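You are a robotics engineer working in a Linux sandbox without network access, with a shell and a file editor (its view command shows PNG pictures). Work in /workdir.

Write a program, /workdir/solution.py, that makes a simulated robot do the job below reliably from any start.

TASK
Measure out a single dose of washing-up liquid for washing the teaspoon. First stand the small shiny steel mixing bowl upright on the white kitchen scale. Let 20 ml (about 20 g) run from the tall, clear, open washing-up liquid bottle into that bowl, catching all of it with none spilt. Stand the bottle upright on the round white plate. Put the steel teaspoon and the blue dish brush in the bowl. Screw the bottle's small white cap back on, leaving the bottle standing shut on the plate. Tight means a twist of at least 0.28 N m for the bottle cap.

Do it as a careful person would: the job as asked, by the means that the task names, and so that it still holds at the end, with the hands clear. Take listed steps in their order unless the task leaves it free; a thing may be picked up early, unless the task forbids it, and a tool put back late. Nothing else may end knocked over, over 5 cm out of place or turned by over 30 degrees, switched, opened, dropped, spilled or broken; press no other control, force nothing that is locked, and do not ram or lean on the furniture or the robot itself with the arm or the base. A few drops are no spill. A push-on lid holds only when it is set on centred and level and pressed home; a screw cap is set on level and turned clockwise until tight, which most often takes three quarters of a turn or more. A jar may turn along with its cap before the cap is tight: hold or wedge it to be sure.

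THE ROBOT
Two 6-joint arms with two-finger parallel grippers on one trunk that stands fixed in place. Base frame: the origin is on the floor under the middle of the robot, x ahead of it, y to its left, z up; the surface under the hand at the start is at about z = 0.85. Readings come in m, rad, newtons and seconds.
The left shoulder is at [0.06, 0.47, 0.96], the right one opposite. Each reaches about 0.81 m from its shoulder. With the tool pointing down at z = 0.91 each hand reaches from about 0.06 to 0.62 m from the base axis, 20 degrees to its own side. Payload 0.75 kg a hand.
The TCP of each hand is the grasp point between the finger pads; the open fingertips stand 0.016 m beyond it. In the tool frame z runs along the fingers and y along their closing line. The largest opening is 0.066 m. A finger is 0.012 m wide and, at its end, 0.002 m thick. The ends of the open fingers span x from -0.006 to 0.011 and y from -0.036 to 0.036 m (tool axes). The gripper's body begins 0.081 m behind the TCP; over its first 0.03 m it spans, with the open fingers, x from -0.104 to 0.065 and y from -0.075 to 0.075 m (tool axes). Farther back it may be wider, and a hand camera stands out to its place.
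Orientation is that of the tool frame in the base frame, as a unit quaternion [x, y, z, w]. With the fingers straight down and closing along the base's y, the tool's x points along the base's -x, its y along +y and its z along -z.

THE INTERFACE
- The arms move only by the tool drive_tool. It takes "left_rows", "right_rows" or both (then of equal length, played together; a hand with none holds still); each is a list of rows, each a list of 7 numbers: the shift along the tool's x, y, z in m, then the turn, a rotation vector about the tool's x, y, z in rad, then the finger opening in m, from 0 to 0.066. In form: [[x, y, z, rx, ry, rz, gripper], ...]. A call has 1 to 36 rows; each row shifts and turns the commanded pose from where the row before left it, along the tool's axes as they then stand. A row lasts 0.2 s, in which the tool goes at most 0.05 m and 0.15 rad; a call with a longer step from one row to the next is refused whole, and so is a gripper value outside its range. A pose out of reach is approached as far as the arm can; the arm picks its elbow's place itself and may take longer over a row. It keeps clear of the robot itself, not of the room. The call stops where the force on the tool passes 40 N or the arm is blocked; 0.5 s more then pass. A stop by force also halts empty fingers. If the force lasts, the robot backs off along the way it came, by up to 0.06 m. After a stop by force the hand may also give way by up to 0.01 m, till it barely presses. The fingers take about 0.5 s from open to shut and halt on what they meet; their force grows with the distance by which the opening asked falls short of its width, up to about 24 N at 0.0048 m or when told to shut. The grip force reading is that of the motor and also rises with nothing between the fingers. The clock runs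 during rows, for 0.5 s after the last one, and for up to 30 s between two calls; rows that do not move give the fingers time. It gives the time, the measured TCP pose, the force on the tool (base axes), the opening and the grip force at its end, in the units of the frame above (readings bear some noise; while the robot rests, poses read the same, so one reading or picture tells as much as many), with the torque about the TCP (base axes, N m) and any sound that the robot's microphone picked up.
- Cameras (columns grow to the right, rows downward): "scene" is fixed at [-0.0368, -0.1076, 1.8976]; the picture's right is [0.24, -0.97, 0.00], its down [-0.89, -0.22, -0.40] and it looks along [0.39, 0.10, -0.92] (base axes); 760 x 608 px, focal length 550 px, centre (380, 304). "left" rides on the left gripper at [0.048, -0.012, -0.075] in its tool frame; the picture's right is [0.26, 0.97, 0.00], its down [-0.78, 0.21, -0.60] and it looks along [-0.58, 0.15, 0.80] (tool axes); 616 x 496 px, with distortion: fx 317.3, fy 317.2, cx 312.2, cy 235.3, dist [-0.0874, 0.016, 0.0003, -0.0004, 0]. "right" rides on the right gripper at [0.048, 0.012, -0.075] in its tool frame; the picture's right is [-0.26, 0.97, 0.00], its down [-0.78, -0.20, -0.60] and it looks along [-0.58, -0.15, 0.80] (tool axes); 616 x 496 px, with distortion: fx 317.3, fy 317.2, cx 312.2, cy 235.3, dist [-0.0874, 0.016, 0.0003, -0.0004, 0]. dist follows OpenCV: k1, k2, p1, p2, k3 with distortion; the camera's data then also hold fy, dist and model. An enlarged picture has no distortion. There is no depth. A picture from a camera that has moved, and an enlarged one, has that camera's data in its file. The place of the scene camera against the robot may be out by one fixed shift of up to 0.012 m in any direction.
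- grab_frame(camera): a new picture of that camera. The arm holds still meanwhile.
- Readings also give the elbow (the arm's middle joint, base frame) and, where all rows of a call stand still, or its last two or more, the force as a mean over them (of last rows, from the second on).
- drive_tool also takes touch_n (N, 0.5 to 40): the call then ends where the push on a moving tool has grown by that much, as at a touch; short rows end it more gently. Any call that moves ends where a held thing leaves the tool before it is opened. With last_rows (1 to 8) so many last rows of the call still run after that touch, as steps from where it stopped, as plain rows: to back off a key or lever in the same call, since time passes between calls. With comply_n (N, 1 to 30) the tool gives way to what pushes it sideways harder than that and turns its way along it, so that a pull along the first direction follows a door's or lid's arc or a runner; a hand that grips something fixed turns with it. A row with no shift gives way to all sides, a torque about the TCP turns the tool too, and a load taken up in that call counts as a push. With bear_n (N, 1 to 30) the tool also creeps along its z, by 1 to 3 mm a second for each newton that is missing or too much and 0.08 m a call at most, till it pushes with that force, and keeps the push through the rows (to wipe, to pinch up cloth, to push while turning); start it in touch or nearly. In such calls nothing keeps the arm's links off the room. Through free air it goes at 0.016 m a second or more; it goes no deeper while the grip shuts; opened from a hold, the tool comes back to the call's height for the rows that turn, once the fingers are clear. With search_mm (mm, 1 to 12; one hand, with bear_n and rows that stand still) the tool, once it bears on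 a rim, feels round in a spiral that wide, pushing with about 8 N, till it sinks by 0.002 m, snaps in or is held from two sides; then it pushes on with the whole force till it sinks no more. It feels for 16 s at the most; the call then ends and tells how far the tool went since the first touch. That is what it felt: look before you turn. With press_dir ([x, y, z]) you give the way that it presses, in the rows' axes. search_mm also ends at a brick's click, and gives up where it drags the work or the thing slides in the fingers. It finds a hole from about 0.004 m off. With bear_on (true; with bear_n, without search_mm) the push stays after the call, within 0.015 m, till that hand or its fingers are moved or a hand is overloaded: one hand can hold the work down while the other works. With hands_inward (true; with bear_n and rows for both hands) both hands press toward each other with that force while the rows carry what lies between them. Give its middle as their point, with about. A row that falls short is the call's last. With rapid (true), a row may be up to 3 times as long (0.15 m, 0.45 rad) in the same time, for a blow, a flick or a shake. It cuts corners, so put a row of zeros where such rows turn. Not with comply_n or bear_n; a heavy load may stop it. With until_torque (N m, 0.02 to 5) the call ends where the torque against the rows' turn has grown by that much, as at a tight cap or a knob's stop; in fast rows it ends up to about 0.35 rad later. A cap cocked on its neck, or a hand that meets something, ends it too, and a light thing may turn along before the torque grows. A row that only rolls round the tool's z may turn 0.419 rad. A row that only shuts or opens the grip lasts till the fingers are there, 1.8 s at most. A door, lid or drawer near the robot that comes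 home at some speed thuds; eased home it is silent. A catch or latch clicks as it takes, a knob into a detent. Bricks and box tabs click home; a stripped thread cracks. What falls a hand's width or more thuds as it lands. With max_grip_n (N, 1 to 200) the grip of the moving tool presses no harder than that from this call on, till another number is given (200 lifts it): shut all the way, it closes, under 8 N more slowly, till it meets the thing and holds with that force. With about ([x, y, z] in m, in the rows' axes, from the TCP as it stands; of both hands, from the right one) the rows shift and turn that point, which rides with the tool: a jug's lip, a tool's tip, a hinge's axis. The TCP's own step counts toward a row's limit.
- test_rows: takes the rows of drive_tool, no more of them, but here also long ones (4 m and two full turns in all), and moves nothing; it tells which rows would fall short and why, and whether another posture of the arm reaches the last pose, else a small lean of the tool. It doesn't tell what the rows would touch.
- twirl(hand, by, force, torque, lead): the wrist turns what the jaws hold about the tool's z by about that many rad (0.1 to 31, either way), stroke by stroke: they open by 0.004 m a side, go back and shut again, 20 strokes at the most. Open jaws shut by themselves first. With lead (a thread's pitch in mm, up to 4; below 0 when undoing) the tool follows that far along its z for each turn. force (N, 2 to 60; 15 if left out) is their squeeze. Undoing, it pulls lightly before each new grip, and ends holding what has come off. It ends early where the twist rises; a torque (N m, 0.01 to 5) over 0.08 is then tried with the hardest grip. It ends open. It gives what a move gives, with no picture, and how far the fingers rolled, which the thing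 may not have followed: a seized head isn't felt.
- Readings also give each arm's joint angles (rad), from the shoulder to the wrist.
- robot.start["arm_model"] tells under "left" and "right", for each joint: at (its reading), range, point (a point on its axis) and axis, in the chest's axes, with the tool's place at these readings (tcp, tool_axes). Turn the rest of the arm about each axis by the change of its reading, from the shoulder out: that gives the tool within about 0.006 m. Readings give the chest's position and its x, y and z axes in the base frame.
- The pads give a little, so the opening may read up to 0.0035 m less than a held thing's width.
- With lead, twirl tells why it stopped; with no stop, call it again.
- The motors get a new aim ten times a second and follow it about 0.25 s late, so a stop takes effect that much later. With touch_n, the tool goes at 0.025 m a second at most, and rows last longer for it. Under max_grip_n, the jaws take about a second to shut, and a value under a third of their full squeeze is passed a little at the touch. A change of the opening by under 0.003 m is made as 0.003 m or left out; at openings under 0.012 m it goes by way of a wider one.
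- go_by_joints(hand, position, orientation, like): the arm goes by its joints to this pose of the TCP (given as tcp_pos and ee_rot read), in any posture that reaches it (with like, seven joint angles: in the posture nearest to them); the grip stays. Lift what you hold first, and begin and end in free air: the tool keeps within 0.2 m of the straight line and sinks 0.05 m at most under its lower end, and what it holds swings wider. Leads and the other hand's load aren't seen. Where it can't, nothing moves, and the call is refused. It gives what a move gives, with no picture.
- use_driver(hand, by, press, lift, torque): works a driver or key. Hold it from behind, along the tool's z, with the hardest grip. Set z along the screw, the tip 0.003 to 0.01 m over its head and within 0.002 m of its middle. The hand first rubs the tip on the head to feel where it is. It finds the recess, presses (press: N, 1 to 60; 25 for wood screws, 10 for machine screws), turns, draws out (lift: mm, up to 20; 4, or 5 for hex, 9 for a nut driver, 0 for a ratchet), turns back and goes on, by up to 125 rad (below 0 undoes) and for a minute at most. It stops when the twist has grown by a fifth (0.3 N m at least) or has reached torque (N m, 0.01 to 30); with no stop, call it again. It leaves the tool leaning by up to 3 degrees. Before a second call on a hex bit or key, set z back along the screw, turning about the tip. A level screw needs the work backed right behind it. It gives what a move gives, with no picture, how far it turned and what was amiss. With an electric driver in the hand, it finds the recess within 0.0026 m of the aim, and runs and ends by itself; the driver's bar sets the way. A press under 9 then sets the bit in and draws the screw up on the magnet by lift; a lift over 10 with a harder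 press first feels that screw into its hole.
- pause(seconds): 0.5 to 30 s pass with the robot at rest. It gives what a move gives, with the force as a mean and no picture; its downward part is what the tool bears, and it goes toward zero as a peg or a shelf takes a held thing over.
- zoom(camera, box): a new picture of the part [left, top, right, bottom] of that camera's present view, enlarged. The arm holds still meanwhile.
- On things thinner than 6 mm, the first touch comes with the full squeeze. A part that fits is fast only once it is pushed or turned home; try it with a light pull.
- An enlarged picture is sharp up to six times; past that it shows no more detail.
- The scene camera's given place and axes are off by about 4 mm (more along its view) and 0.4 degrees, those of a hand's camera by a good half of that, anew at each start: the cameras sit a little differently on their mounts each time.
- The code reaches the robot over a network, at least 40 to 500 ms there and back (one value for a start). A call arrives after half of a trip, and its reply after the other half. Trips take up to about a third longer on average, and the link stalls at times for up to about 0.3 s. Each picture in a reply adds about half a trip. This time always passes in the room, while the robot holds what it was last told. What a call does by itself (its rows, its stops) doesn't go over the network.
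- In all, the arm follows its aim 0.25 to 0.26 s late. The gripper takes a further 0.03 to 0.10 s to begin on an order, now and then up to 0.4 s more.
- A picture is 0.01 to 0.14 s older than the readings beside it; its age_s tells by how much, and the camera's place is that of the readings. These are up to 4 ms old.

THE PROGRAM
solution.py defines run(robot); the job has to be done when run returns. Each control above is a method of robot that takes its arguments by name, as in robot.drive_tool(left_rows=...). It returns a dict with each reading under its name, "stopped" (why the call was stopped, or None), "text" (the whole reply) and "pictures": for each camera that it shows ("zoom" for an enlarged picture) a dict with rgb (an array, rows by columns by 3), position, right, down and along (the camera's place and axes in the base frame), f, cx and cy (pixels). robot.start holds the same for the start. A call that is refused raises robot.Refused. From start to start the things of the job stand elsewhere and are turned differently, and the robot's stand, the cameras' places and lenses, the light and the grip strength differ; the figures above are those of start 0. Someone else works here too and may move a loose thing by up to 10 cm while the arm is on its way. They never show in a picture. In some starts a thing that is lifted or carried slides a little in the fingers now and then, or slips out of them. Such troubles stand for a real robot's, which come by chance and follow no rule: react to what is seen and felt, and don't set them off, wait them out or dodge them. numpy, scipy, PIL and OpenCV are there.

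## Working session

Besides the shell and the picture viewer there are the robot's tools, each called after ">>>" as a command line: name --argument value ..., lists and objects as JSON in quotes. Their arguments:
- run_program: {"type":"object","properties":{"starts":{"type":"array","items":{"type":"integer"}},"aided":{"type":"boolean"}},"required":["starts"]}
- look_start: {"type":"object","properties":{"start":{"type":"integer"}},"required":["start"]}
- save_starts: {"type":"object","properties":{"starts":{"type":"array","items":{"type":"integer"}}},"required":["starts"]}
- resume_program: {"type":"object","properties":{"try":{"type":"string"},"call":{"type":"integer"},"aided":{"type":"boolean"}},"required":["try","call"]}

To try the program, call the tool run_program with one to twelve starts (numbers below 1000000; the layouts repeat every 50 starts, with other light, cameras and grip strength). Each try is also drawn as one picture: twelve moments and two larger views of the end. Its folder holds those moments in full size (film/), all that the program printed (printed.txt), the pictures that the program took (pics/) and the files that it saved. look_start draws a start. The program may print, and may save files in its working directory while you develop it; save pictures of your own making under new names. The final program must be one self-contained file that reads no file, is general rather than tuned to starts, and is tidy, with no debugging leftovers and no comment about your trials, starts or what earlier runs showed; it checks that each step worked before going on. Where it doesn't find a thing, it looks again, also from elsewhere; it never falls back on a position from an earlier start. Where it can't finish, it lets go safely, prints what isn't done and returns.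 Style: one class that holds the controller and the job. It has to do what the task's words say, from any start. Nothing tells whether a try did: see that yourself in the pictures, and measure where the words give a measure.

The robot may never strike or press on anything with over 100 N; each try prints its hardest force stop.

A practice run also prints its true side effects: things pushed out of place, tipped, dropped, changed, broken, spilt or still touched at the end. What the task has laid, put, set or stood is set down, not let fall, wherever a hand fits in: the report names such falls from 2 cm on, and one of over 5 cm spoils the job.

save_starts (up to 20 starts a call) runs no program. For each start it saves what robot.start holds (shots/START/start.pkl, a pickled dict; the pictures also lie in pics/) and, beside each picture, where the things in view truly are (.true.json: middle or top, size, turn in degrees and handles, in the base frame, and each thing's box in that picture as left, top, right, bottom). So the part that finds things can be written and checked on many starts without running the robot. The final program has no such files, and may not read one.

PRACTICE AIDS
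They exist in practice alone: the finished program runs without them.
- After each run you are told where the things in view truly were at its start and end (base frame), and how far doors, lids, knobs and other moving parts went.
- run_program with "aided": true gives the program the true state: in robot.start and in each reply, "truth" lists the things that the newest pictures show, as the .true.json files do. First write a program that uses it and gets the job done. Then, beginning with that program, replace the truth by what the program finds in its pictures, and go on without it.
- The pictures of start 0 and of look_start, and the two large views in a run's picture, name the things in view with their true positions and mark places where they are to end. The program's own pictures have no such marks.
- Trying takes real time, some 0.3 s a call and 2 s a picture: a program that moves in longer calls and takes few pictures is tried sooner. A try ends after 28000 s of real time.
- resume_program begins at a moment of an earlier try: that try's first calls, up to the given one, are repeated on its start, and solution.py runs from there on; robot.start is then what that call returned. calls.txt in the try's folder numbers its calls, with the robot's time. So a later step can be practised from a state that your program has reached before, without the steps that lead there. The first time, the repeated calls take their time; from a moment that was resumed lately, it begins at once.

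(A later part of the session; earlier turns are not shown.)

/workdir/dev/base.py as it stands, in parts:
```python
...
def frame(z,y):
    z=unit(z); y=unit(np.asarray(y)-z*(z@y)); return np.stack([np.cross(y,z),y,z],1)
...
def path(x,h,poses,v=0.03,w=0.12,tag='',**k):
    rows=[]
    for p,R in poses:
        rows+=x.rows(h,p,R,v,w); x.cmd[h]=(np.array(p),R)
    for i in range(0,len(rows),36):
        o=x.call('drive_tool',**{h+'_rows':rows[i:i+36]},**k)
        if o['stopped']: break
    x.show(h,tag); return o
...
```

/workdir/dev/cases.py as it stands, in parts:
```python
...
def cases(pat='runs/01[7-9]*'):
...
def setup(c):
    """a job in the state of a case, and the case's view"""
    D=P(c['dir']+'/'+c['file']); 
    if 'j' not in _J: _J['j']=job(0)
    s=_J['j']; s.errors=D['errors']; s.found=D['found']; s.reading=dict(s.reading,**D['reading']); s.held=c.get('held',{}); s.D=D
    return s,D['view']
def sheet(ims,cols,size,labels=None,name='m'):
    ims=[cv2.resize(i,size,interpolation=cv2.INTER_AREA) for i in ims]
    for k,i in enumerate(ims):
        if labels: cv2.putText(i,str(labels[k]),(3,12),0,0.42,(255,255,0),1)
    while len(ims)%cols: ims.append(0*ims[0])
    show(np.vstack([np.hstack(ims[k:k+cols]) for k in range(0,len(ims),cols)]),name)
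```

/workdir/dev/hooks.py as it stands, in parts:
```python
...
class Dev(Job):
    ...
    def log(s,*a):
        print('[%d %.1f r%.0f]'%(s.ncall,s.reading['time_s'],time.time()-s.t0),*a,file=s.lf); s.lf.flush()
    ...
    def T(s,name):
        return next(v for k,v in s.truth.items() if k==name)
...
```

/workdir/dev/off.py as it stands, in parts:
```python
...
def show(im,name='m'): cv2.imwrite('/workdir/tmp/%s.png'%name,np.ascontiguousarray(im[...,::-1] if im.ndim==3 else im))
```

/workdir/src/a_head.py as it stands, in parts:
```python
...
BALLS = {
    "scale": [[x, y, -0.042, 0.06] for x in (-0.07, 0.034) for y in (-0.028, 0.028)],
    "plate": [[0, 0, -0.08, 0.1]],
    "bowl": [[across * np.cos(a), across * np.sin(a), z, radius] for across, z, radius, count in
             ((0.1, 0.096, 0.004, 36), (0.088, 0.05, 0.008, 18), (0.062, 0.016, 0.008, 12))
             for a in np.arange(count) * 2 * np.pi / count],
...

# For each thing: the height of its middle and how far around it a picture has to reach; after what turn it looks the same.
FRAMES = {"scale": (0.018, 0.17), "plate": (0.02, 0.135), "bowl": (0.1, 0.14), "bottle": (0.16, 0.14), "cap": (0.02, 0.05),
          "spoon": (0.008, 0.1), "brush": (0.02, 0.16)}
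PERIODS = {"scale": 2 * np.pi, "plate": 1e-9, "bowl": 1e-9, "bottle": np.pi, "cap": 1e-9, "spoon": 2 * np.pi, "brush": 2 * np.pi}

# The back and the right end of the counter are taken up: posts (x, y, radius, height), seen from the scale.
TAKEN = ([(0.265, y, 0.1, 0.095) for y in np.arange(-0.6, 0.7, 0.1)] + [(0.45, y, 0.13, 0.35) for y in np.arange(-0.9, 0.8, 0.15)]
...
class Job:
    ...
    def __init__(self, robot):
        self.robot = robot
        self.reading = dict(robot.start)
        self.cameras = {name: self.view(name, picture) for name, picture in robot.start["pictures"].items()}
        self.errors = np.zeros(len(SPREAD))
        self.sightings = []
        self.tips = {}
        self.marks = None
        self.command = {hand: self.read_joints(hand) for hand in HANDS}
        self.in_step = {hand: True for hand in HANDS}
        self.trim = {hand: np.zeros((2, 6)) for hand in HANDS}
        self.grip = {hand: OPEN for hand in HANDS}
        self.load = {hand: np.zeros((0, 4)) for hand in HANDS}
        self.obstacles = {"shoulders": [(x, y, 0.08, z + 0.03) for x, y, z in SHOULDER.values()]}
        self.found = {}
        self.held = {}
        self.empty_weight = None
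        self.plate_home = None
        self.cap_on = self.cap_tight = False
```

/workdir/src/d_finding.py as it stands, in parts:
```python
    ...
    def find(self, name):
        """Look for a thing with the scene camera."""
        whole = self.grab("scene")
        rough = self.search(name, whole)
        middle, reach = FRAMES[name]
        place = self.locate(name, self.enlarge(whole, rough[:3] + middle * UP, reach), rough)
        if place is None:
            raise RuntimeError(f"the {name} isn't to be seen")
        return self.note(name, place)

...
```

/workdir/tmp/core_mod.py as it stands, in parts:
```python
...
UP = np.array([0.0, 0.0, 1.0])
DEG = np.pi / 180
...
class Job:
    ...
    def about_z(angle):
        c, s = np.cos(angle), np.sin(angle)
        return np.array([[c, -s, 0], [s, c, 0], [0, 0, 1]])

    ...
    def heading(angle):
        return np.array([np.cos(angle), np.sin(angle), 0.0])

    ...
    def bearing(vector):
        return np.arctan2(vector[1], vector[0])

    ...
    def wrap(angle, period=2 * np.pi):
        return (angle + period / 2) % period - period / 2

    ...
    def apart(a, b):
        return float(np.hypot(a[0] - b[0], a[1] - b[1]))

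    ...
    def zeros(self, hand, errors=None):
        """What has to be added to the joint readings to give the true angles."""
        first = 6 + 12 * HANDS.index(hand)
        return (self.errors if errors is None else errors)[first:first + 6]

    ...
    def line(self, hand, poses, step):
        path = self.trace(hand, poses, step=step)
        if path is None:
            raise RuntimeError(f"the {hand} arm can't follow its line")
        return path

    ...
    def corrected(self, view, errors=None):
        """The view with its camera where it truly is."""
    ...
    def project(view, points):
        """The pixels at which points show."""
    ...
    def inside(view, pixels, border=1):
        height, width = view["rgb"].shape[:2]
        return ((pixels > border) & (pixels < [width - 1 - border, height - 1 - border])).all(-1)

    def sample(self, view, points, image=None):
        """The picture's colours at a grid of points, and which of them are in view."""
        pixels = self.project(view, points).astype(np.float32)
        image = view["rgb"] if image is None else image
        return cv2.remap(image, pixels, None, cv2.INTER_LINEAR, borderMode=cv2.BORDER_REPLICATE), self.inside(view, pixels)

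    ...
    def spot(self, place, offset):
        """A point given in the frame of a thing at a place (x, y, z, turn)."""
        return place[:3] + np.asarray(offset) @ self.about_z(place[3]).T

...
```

```bash
cd /workdir && cat > tmp/a.py <<'E'
from dev.cases import *
C=cases()
def grid(im,x0,y0,res,step=0.01):
    im=im.copy()
    for k in range(-30,31):
        c=int(round((k*step-x0)/res)); r=int(round((y0-k*step)/res))
        col=(255,0,0) if k%5==0 else (255,255,0)
        if 0<=c<im.shape[1]: im[::4,c]=col
        if 0<=r<im.shape[0]: im[r,::4]=col
    return im
out=[]
for name,z,hx,hy in(('spoon',0.008,0.08,0.025),('brush',0.02,0.135,0.04)):
    L=[c for c in C if c['kind']=='locate' and c['name']==name and c['cam']=='scene']
    res=hx*2/900; ims=[]
    for c in L:
        s,v=setup(c); v=s.corrected(v); p=c['true']
        if abs(v['axes'][2,2])<0.93: continue
        Y,X=np.mgrid[hy:-hy:-res,-hx:hx:res]
        ims.append(s.sample(v,s.spot(p,np.stack([X,Y,z+0*X],-1)))[0][:,:900])
    out.append(np.vstack([grid(i,-hx,hy,res) for i in (ims[0],ims[len(ims)//2],ims[-1])]))
h=min(len(o) for o in out); show(np.hstack([o[:h] for o in out]))
E
./py tmp/a.py
```

```text
(no output)
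```

View /workdir/tmp/m.png

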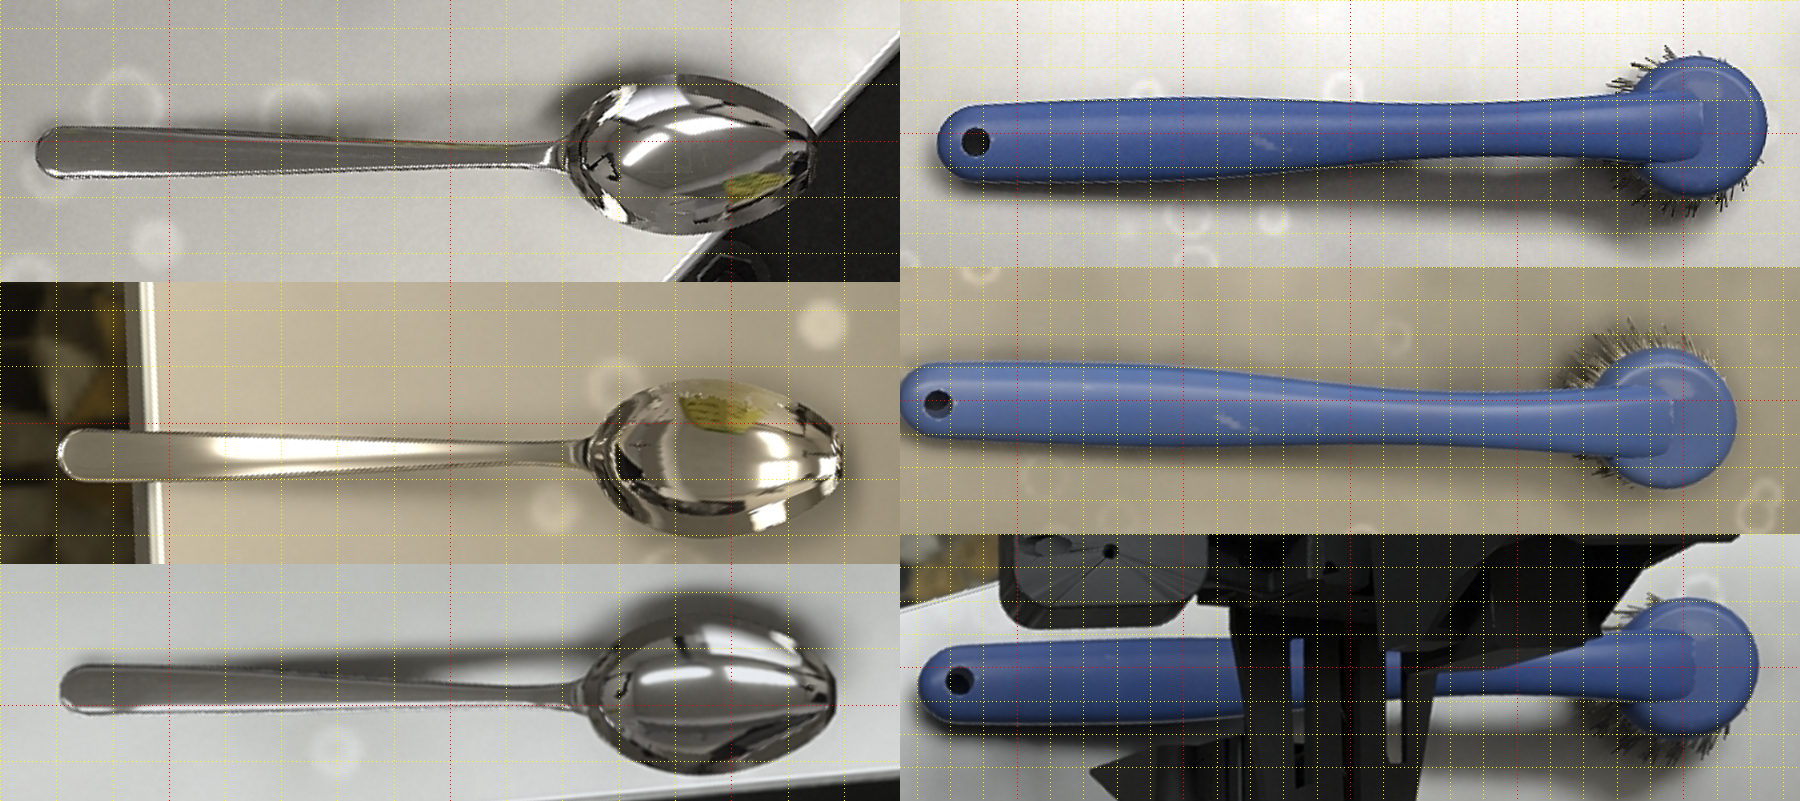

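```bash
cd /workdir && cat > tmp/a.py <<'E'
from dev.cases import *
C=cases()
def grid(im,x0,y0,res,step=0.01):
    im=im.copy()
    for k in range(-40,41):
        c=int(round((k*step-x0)/res)); r=int(round((y0-k*step)/res))
        col=(255,0,0) if k%5==0 else (255,255,0)
        if 0<=c<im.shape[1]: im[::5,c]=col
        if 0<=r<im.shape[0]: im[r,::5]=col
    return im
out=[]
for name,z,hx in(('scale',0.018,0.14),('plate',0.02,0.12),('bowl',0.1,0.12)):
    L=[c for c in C if c['kind']=='locate' and c['name']==name and c['cam']=='scene' and int(c['file'][1:4])>40]
    L.sort(key=lambda c:np.linalg.norm((setup(c)[1]['position']-c['true'][:3])[:2]))
    res=hx*2/600; ims=[]
    for c in (L[0],L[-1]):
        s,v=setup(c); v=s.corrected(v); p=c['true']
        Y,X=np.mgrid[hx:-hx:-res,-hx:hx:res]
        ims.append(grid(s.sample(v,s.spot(p,np.stack([X,Y,z+0*X],-1)))[0][:600,:600],-hx,hx,res))
    out.append(np.vstack(ims))
show(np.hstack(out))
E
./py tmp/a.py
```

```text
(no output)
```

View /workdir/tmp/m.png

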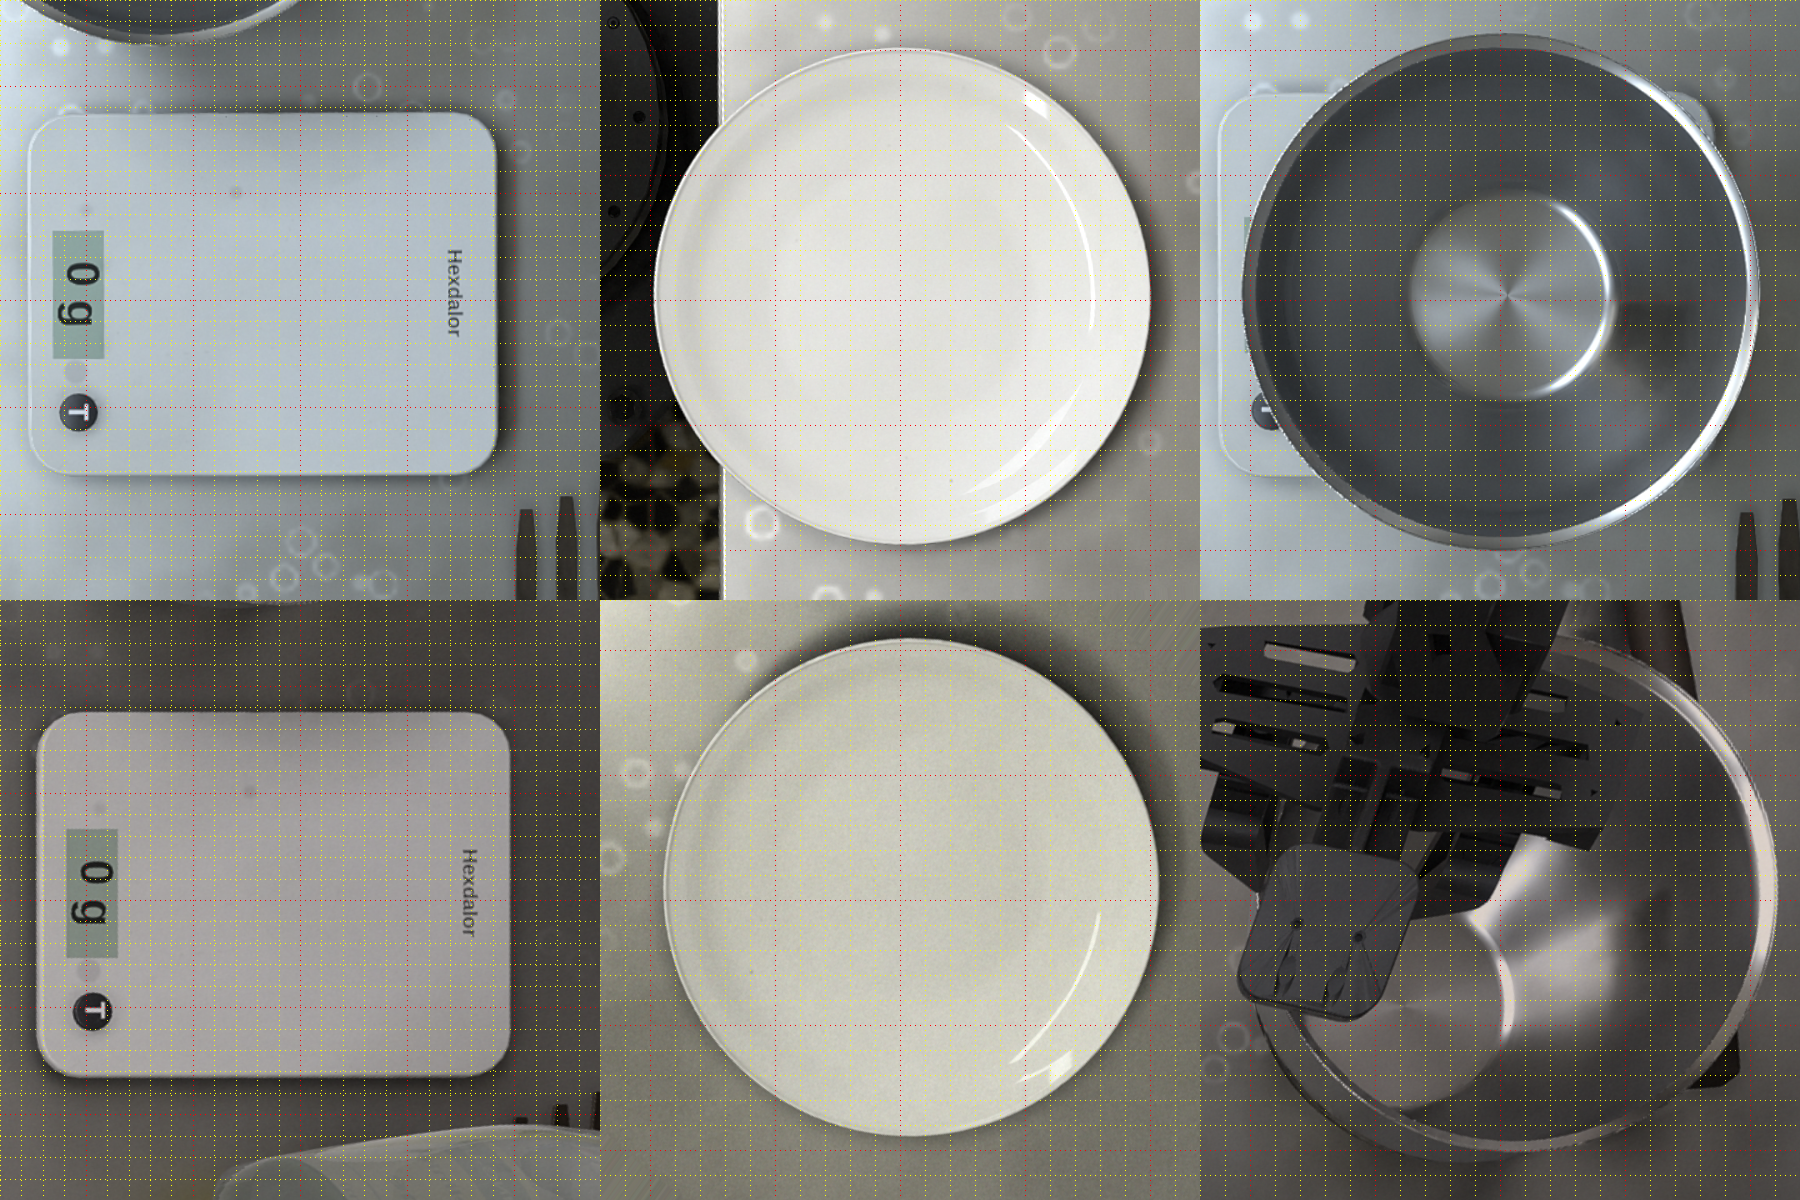

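```bash
cd /workdir && cat > tmp/a.py <<'E'
from dev.cases import *
C=cases()
def grid(im,x0,y0,res,step=0.01):
    im=im.copy()
    for k in range(-40,41):
        c=int(round((k*step-x0)/res)); r=int(round((y0-k*step)/res))
        col=(255,0,0) if k%5==0 else (255,255,0)
        if 0<=c<im.shape[1]: im[::6,c]=col
        if 0<=r<im.shape[0]: im[r,::6]=col
    return im
# all hand views in which the standing bottle is well in view
cand=[]
for d in sorted(glob.glob('/workdir/runs/01[78]*')):
    fs=sorted(glob.glob(d+'/v*_left.pkl')+glob.glob(d+'/v*_right.pkl'))
    for f in fs:
        c=dict(dir=d,file=os.path.basename(f)); s,v=setup(c); t=(s.D['truth'] or {}).get('washing-up liquid bottle')
        if not t or t['tilt']>1 or t['centre'][2]>1.005: continue
        if len(s.errors) and not s.errors.any(): continue
        e=P(d+'/state_survey.pkl')['errors']; s.errors=e
        v=s.corrected(v); base=np.r_[t['centre'][:2],t['foot_top_z'][0]]
        pts=base+np.array([[0,0,z] for z in np.linspace(0,0.29,10)])
        ok=s.inside(v,s.project(v,pts),5)&((pts-v['position'])@v['axes'][:,2]>0.03)
        ray=base+[0,0,0.15]-v['position']; az=abs(s.wrap(s.bearing(ray)-t['yaw']*DEG,np.pi))/DEG
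        cand.append((ok.sum(),np.linalg.norm(ray),az,np.degrees(np.arcsin(-ray[2]/np.linalg.norm(ray))),c,v,base))
wide=sorted([c for c in cand if c[2]>65 and c[0]>=4],key=lambda c:c[1]/c[0]**0.5)[:4]
narrow=sorted([c for c in cand if c[2]<15 and c[0]>=9],key=lambda c:c[1])[:2]+sorted([c for c in cand if c[2]<15 and c[0]>=5],key=lambda c:c[1])[:1]
ims=[]
for c in wide+narrow:
    print(c[:4],c[4]['dir'][-10:],c[4]['file']); v,base=c[5:]
    side=s.heading(s.bearing(base-v['position'])+np.pi/2); res=0.0004
    Z,X=np.mgrid[0.31:-0.02:-res,-0.055:0.055:res]
    ims.append(grid(s.sample(v,base+X[...,None]*side+Z[...,None]*UP)[0],-0.055,0.31,res))
show(np.hstack(ims))
E
./py tmp/a.py
```

```text
(np.int64(10), np.float64(0.20789718348903624), np.float64(78.16017158357006), np.float64(43.88715830219904)) 18_start63 v047_right.pkl
(np.int64(9), np.float64(0.24014719566866802), np.float64(67.13466422884072), np.float64(21.752162617029704)) 18_start10 v041_right.pkl
(np.int64(10), np.float64(0.2816822457825557), np.float64(74.92474661120568), np.float64(40.33203131870102)) 017_start8 v044_right.pkl
(np.int64(10), np.float64(0.28690589979168), np.float64(87.00082050422623), np.float64(27.617550154922696)) 18_start50 v042_right.pkl
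(np.int64(10), np.float64(0.21930727531301006), np.float64(5.876363058033074), np.float64(75.65880915227778)) 18_start10 v375_right.pkl
(np.int64(10), np.float64(0.2193191904855184), np.float64(0.9047436789582456), np.float64(75.64033986972056)) 18_start10 v381_right.pkl
(np.int64(6), np.float64(0.1678577056105893), np.float64(3.9368277532359386), np.float64(-15.418751835968397)) 017_start8 v106_right.pkl
```

View /workdir/tmp/m.png

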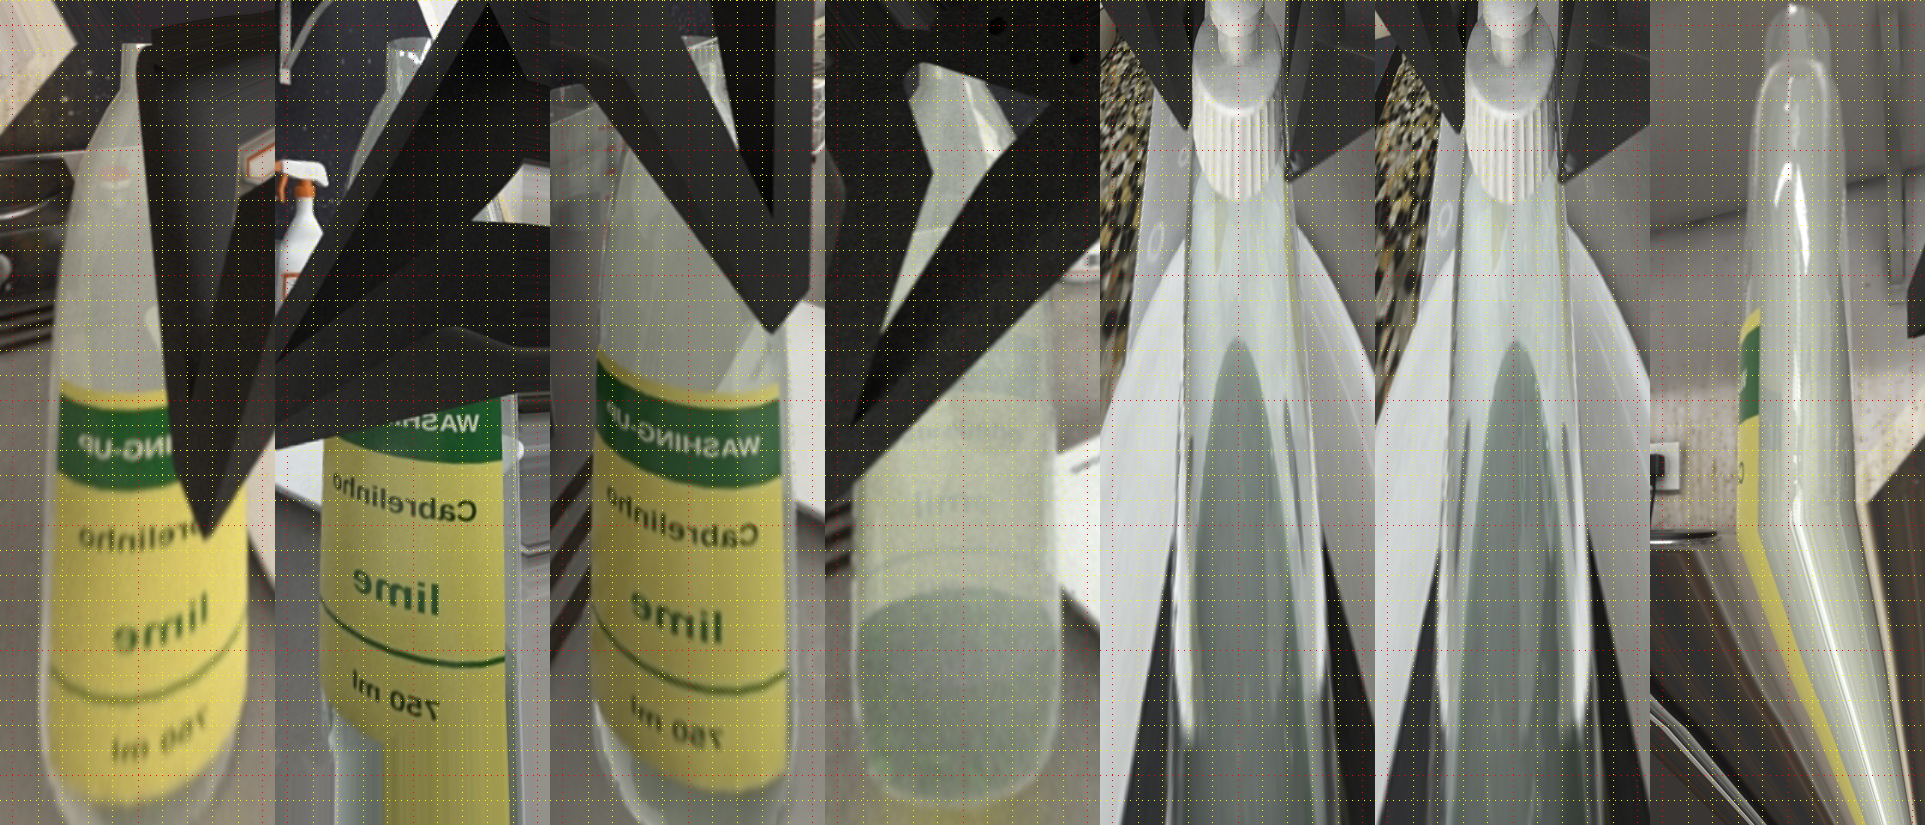

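```bash
cd /workdir
python3 - <<'E'
import re
p='/workdir/src/a_head.py'; t=open(p).read()
t=t.replace('''# The back and the right end''','''# What the cameras look for. BODIES are stacks of ovals (height, half length, half width), of which the silhouette shows.
# RINGS (x, y, z, half length, half width) and OUTLINES (x, half width, z) are sharp edges.
BODIES = {
    "bottle": [[0, 0.001, 0.001], [0, 0.038, 0.018], [0.008, 0.042, 0.021], [0.06, 0.042, 0.021], [0.12, 0.041, 0.021],
               [0.16, 0.039, 0.02], [0.195, 0.036, 0.019], [0.23, 0.029, 0.0175], [0.255, 0.021, 0.015],
               [0.273, 0.013, 0.0128], [0.293, 0.0128, 0.0128]],
    "cap": [[0, 0.001, 0.001], [0, 0.0165, 0.0165], [0.019, 0.016, 0.016], [0.023, 0.013, 0.013], [0.024, 0.006, 0.006],
            [0.033, 0.006, 0.006], [0.035, 0.01, 0.01], [0.041, 0.01, 0.01], [0.044, 0.006, 0.006], [0.044, 0.001, 0.001]],
}
RINGS = {"scale": [[-0.104, -0.055, 0.02, 0.009, 0.009]], "plate": [[0, 0, 0.019, 0.0992, 0.0992]],
         "bowl": [[0, 0, 0.099, 0.103, 0.103], [0, 0, 0.099, 0.098, 0.098]],
         "bottle": [[0, 0, 0.293, 0.0125, 0.0125]], "brush": [[-0.113, 0, 0.012, 0.004, 0.004], [0.104, 0, 0.032, 0.021, 0.021]]}
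OUTLINES = {
    "scale": [[[-0.128, 0, 0.017], [-0.128, 0.065, 0.017], [-0.122, 0.079, 0.017], [-0.108, 0.085, 0.017], [0.072, 0.085, 0.017],
               [0.086, 0.079, 0.017], [0.092, 0.065, 0.017], [0.092, 0, 0.017]],
              [[-0.116, 0, 0.018], [-0.116, 0.03, 0.018], [-0.092, 0.03, 0.018], [-0.092, 0, 0.018]]],
    "spoon": [[[-0.07, 0, 0.002], [-0.0685, 0.0032, 0.002], [-0.065, 0.0045, 0.003], [-0.03, 0.0037, 0.008], [0, 0.0025, 0.012],
               [0.015, 0.002, 0.013], [0.022, 0.0028, 0.01], [0.026, 0.007, 0.009], [0.032, 0.0115, 0.009], [0.04, 0.014, 0.009],
               [0.047, 0.0143, 0.009], [0.056, 0.012, 0.009], [0.064, 0.0075, 0.009], [0.068, 0.003, 0.009], [0.069, 0, 0.009]]],
    "brush": [[[-0.124, 0, 0.007], [-0.121, 0.007, 0.007], [-0.114, 0.011, 0.008], [-0.06, 0.0125, 0.014], [-0.03, 0.0115, 0.018],
               [0, 0.009, 0.021], [0.035, 0.0075, 0.025], [0.07, 0.009, 0.029], [0.085, 0.011, 0.031]]],
}

# The back and the right end''')
open(p,'w').write(t)
E
cat > src/d_edges.py <<'E'
    # ------------------------------------------------------------------ matching shapes to pictures

    @staticmethod
    def refine(corners, step):
        """Points along a line through the corners, at most a step apart."""
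        corners = np.asarray(corners, float)
        counts = (np.linalg.norm(np.diff(corners, axis=0), axis=1) / step).astype(int) + 1
        return np.vstack([np.linspace(a, b, n, endpoint=False) for a, b, n in zip(corners, corners[1:], counts)] + [corners[-1]])

    def shape(self, name):
        """A thing's sharp edges as points and tangents, and its body as a grid of points with the normals between them."""
        if name not in self.shapes:
            around = np.linspace(0, 2 * np.pi, 91)
            lines = [np.c_[x + a * np.cos(around), y + b * np.sin(around), z + 0 * around] for x, y, z, a, b in RINGS.get(name, [])]
            lines += [np.multiply(outline, [1, side, 1]) for outline in OUTLINES.get(name, []) for side in (-1, 1)]
            lines = [self.refine(line, 0.001) for line in lines] or [np.zeros((1, 3))]
            points = np.vstack([(line[1:] + line[:-1]) / 2 for line in lines])
            tangents = np.vstack([np.diff(line, axis=0) for line in lines])
            z, a, b = self.refine(BODIES.get(name, np.zeros((1, 3))), 0.003).T[..., None]
            grid = np.stack([a * np.cos(around), b * np.sin(around), z + 0 * around], -1)
            normals = np.cross(grid[:-1, 1:] - grid[1:, :-1], grid[1:, 1:] - grid[:-1, :-1])
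            normals = normals / np.linalg.norm(normals, axis=2, keepdims=True)
            self.shapes[name] = points, tangents, grid, np.concatenate([normals, normals[:, :1]], 1)
        return self.shapes[name]

    def edges(self, name, eye):
        """Points on the edges that a thing shows to an eye, and the edges' directions there, all in the thing's frame."""
        points, tangents, grid, normals = self.shape(name)
        facing = np.einsum("ijk,ijk->ij", normals, eye - grid[:-1])
        for di, dj in ((1, 0), (0, 1)):
            i, j = np.nonzero(facing[di:, dj:] * facing[:len(facing) - di, :facing.shape[1] - dj] < 0)
            share = (facing[i, j] / (facing[i, j] - facing[i + di, j + dj]))[:, None]
            rim = grid[i + di, j + dj]
            points = np.vstack([points, rim])
            tangents = np.vstack([tangents, np.cross((1 - share) * normals[i, j] + share * normals[i + di, j + dj], eye - rim)])
        return points, tangents / np.linalg.norm(tangents, axis=1, keepdims=True)

    def edge_view(self, view, point, grain):
        """The true view, shrunk to a pixel size of grain at a point, with the clearness and the doubled angle of its edges."""
        view = self.corrected(view)
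        shrink = min(np.linalg.norm(point - view["position"]) / (view["f"] * grain), 1)
        small = cv2.resize(view["rgb"].astype(np.float32), None, fx=shrink, fy=shrink, interpolation=cv2.INTER_AREA)
        level = cv2.GaussianBlur(np.log(small + 20), (0, 0), 0.6)
        x, y = cv2.Scharr(level, -1, 1, 0) / 32, cv2.Scharr(level, -1, 0, 1) / 32
        cosine, sine, power = (cv2.GaussianBlur(part.mean(-1), (0, 0), 0.7) for part in (x * x - y * y, 2 * x * y, x * x + y * y))
        usual = 0.6 * power + cv2.GaussianBlur(power, (0, 0), 3) + 0.006 ** 2
        return dict(view, rgb=small, edges=np.dstack([cosine / usual, sine / usual]), f=view["f"] * shrink,
                    fy=view.get("fy", view["f"]) * shrink, cx=(view["cx"] + 0.5) * shrink - 0.5, cy=(view["cy"] + 0.5) * shrink - 0.5)

    def fits(self, name, view, place, shifts):
        """How well a thing's edges lie on those of an edge view, at each of the shifts (x, y) from a place."""
        turn = self.about_z(place[3])
        points, tangents = self.edges(name, (view["position"] - place[:3]) @ turn)
        points = place[:3] + points @ turn.T
        pixels = self.project(view, points)
        kept = np.unique(np.rint(pixels / 3) @ [1, 1e4], return_index=True)[1]
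        kept = kept[self.inside(view, pixels[kept], -np.abs(shifts).max() * view["f"] / np.linalg.norm(points[0] - view["position"]))]
        if len(kept) < 12:
            return np.zeros(len(shifts))
        points, pixels = points[kept], pixels[kept]
        along, forth, aside = (self.project(view, points + 1e-3 * way) - pixels for way in (tangents[kept] @ turn.T, *np.eye(3)[:2]))
        places = np.c_[np.ones(len(shifts)), 1e3 * shifts].astype(np.float32) @ np.float32([pixels, forth, aside]).reshape(3, -1)
        found = cv2.remap(view["edges"], places.reshape(len(shifts), -1, 2), None, cv2.INTER_LINEAR)
        angle = 2 * np.arctan2(along[:, 0], -along[:, 1])
        return found.reshape(len(shifts), -1) @ np.float32([np.cos(angle), np.sin(angle)]).T.ravel() / len(kept)

    def match(self, name, view, near, reach, swing, step):
        """The fit and the place of the best match on a grid of places within reach of one and turned by up to swing."""
        ticks = np.arange(-np.ceil(reach / step), np.ceil(reach / step) + 1) * step
        shifts = np.stack(np.meshgrid(ticks, ticks), -1).reshape(-1, 2)
        swing = min(swing, PERIODS[name] / 2)
        best = (-np.inf, near)
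        for turn in np.linspace(-swing, swing, 2 * round(swing * FRAMES[name][2] / step) + 1):
            fits = self.fits(name, view, near + [0, 0, 0, turn], shifts)
            if fits.max() > best[0]:
                best = fits.max(), near + [*shifts[fits.argmax()], 0, turn]
        return best

E
python3 - <<'E'
p='/workdir/src/a_head.py'; t=open(p).read()
t=t.replace('''# For each thing: the height of its middle and how far around it a picture has to reach; after what turn it looks the same.
FRAMES = {"scale": (0.018, 0.17), "plate": (0.02, 0.135), "bowl": (0.1, 0.14), "bottle": (0.16, 0.14), "cap": (0.02, 0.05),
          "spoon": (0.008, 0.1), "brush": (0.02, 0.16)}''','''# For each thing: the height of its middle, how far around it a picture has to reach, how far its edges move as it turns.
FRAMES = {"scale": (0.018, 0.17, 0.09), "plate": (0.02, 0.135, 0), "bowl": (0.1, 0.14, 0), "bottle": (0.16, 0.14, 0.018),
          "cap": (0.02, 0.05, 0), "spoon": (0.008, 0.1, 0.055), "brush": (0.02, 0.16, 0.1)}''')
t=t.replace("        self.marks = None\n","        self.marks = None\n        self.shapes = {}\n")
open(p,'w').write(t)
p='/workdir/src/d_finding.py'; t=open(p).read()
t=t.replace("middle, reach = FRAMES[name]","middle, reach, _ = FRAMES[name]")
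open(p,'w').write(t)
E
cat > dev/vis.py <<'E'
from dev.cases import *
def overlay(s,name,view,place,crop=None,col=(255,0,0)):
    v=s.corrected(view); T=s.about_z(place[3]); p,_=s.edges(name,(v['position']-place[:3])@T); px=s.project(v,place[:3]+p@T.T)
    im=view['rgb'].copy(); H,W=im.shape[:2]; k=np.unique(np.rint(px/7)@[1,1e4],return_index=True)[1]; px=px[k]
    if crop:
        ok=s.inside(v,px); lo=(px[ok].min(0)); hi=px[ok].max(0); c=(lo+hi)/2; h=(hi-lo).max()/2*1.15+4; z=crop/(2*h)
        M=np.array([[z,0,crop/2-z*c[0]],[0,z,crop/2-z*c[1]]]); im=cv2.warpAffine(im,M,(crop,crop),flags=cv2.INTER_CUBIC); px=px*z+M[:,2]
    for u in px:
        if np.abs(u).max()<5000: cv2.circle(im,tuple(np.rint(u*8).astype(int)),8,col,-1,cv2.LINE_AA,3)
    return im
def refit(s,name,view,near,reach=0.015,swing=0.3,grains=(0.0015,0.0006)):
    for g in grains:
        ev=s.edge_view(view,near[:3]+FRAMES[name][0]*UP,g)
        f,near=s.match(name,ev,near,reach,swing,g*0.8); reach=g*1.5; swing=1.5*g/max(FRAMES[name][2],1e-3)
    return f,near
E
cat > tmp/a.py <<'E'
from dev.vis import *
C=[c for c in cases() if c['kind']=='locate']
ims=[];lab=[]
for name in BALLS:
  for hand in(0,1):
    L=[c for c in C if c['name']==name and (c['cam']!='scene')==hand and int(c['file'][1:4])>45 and c['fresh']]
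    R=[];t=time.time()
    for c in L:
        s,v=setup(c); f,p=refit(s,name,v,c['true']); c['f']=f; c['p']=p; R.append([f,*(p-c['true'])[:2]*1e3,(p-c['true'])[3]/DEG])
    if not L: continue
    R=np.array(R); print(name,hand,len(L),'fit',np.percentile(R[:,0],[0,10,50,100]).round(2),'mean',R[:,1:].mean(0).round(1),'sd',R[:,1:].std(0).round(1),'max',np.abs(R[:,1:]).max(0).round(1),'%.2fs'%((time.time()-t)/len(L)))
    if name in('bottle','cap'):
      for c in L[::len(L)//6][:6]:
        s,v=setup(c); ims.append(overlay(s,name,v,c['p'],320)); lab.append('%s %s %.2f'%(c['run'][9:],c['file'][:6],c['f']))
sheet(ims,6,(320,320),lab)
E
./py tmp/a.py
```

```text
scale 0 14 fit [0.81 0.84 0.91 0.95] mean [1.  1.7 0.1] sd [3.5 4.2 0.4] max [7.9 8.4 0.8] 0.14s
plate 0 74 fit [0.59 0.65 0.86 1.01] mean [ 1.7  1.5 -0. ] sd [3.3 2.4 0. ] max [8.9 6.  0. ] 0.04s
plate 1 10 fit [0.27 0.45 0.6  0.94] mean [ 2.2  3.  -0. ] sd [2.8 3.1 0. ] max [7.2 6.5 0. ] 0.03s
bowl 0 51 fit [0.44 0.63 0.76 0.92] mean [ 0.5  1.3 -0. ] sd [4.2 3.8 0. ] max [8.4 8.9 0. ] 0.04s
bowl 1 31 fit [0.18 0.26 0.45 0.64] mean [ 1.1  0.8 -0. ] sd [4.7 3.9 0. ] max [13.2  8.6  0. ] 0.03s
bottle 0 52 fit [0.42 0.51 0.59 0.7 ] mean [ 1.1  1.5 -0.1] sd [4.4 3.2 4.7] max [10.1  8.2 17.2] 0.05s
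bottle 1 21 fit [0.3  0.37 0.57 0.67] mean [-0.2 -0.3  6.1] sd [7.9 9.3 8.6] max [18.  17.5 20.1] 0.06s
cap 1 29 fit [0.32 0.42 0.53 0.6 ] mean [ 2.3  2.1 -0. ] sd [3.4 3.3 0. ] max [7.9 7.7 0. ] 0.03s
spoon 0 24 fit [0.44 0.57 0.68 0.8 ] mean [2.2 1.  0.3] sd [3.9 2.8 1.2] max [11.   6.7  4.3] 0.05s
spoon 1 10 fit [0.42 0.45 0.52 0.57] mean [ 2.6 -1.8  0.1] sd [3.1 3.9 1.4] max [7.2 8.6 3.4] 0.05s
brush 0 22 fit [0.39 0.58 0.68 0.71] mean [ 0.5  1.1 -0. ] sd [3.3 5.6 0.6] max [ 6.5 14.2  1.2] 0.10s
brush 1 8 fit [0.71 0.72 0.76 0.88] mean [ 0.8  2.7 -0.9] sd [3.1 5.8 0.7] max [6.5 8.2 1.9] 0.06s
```

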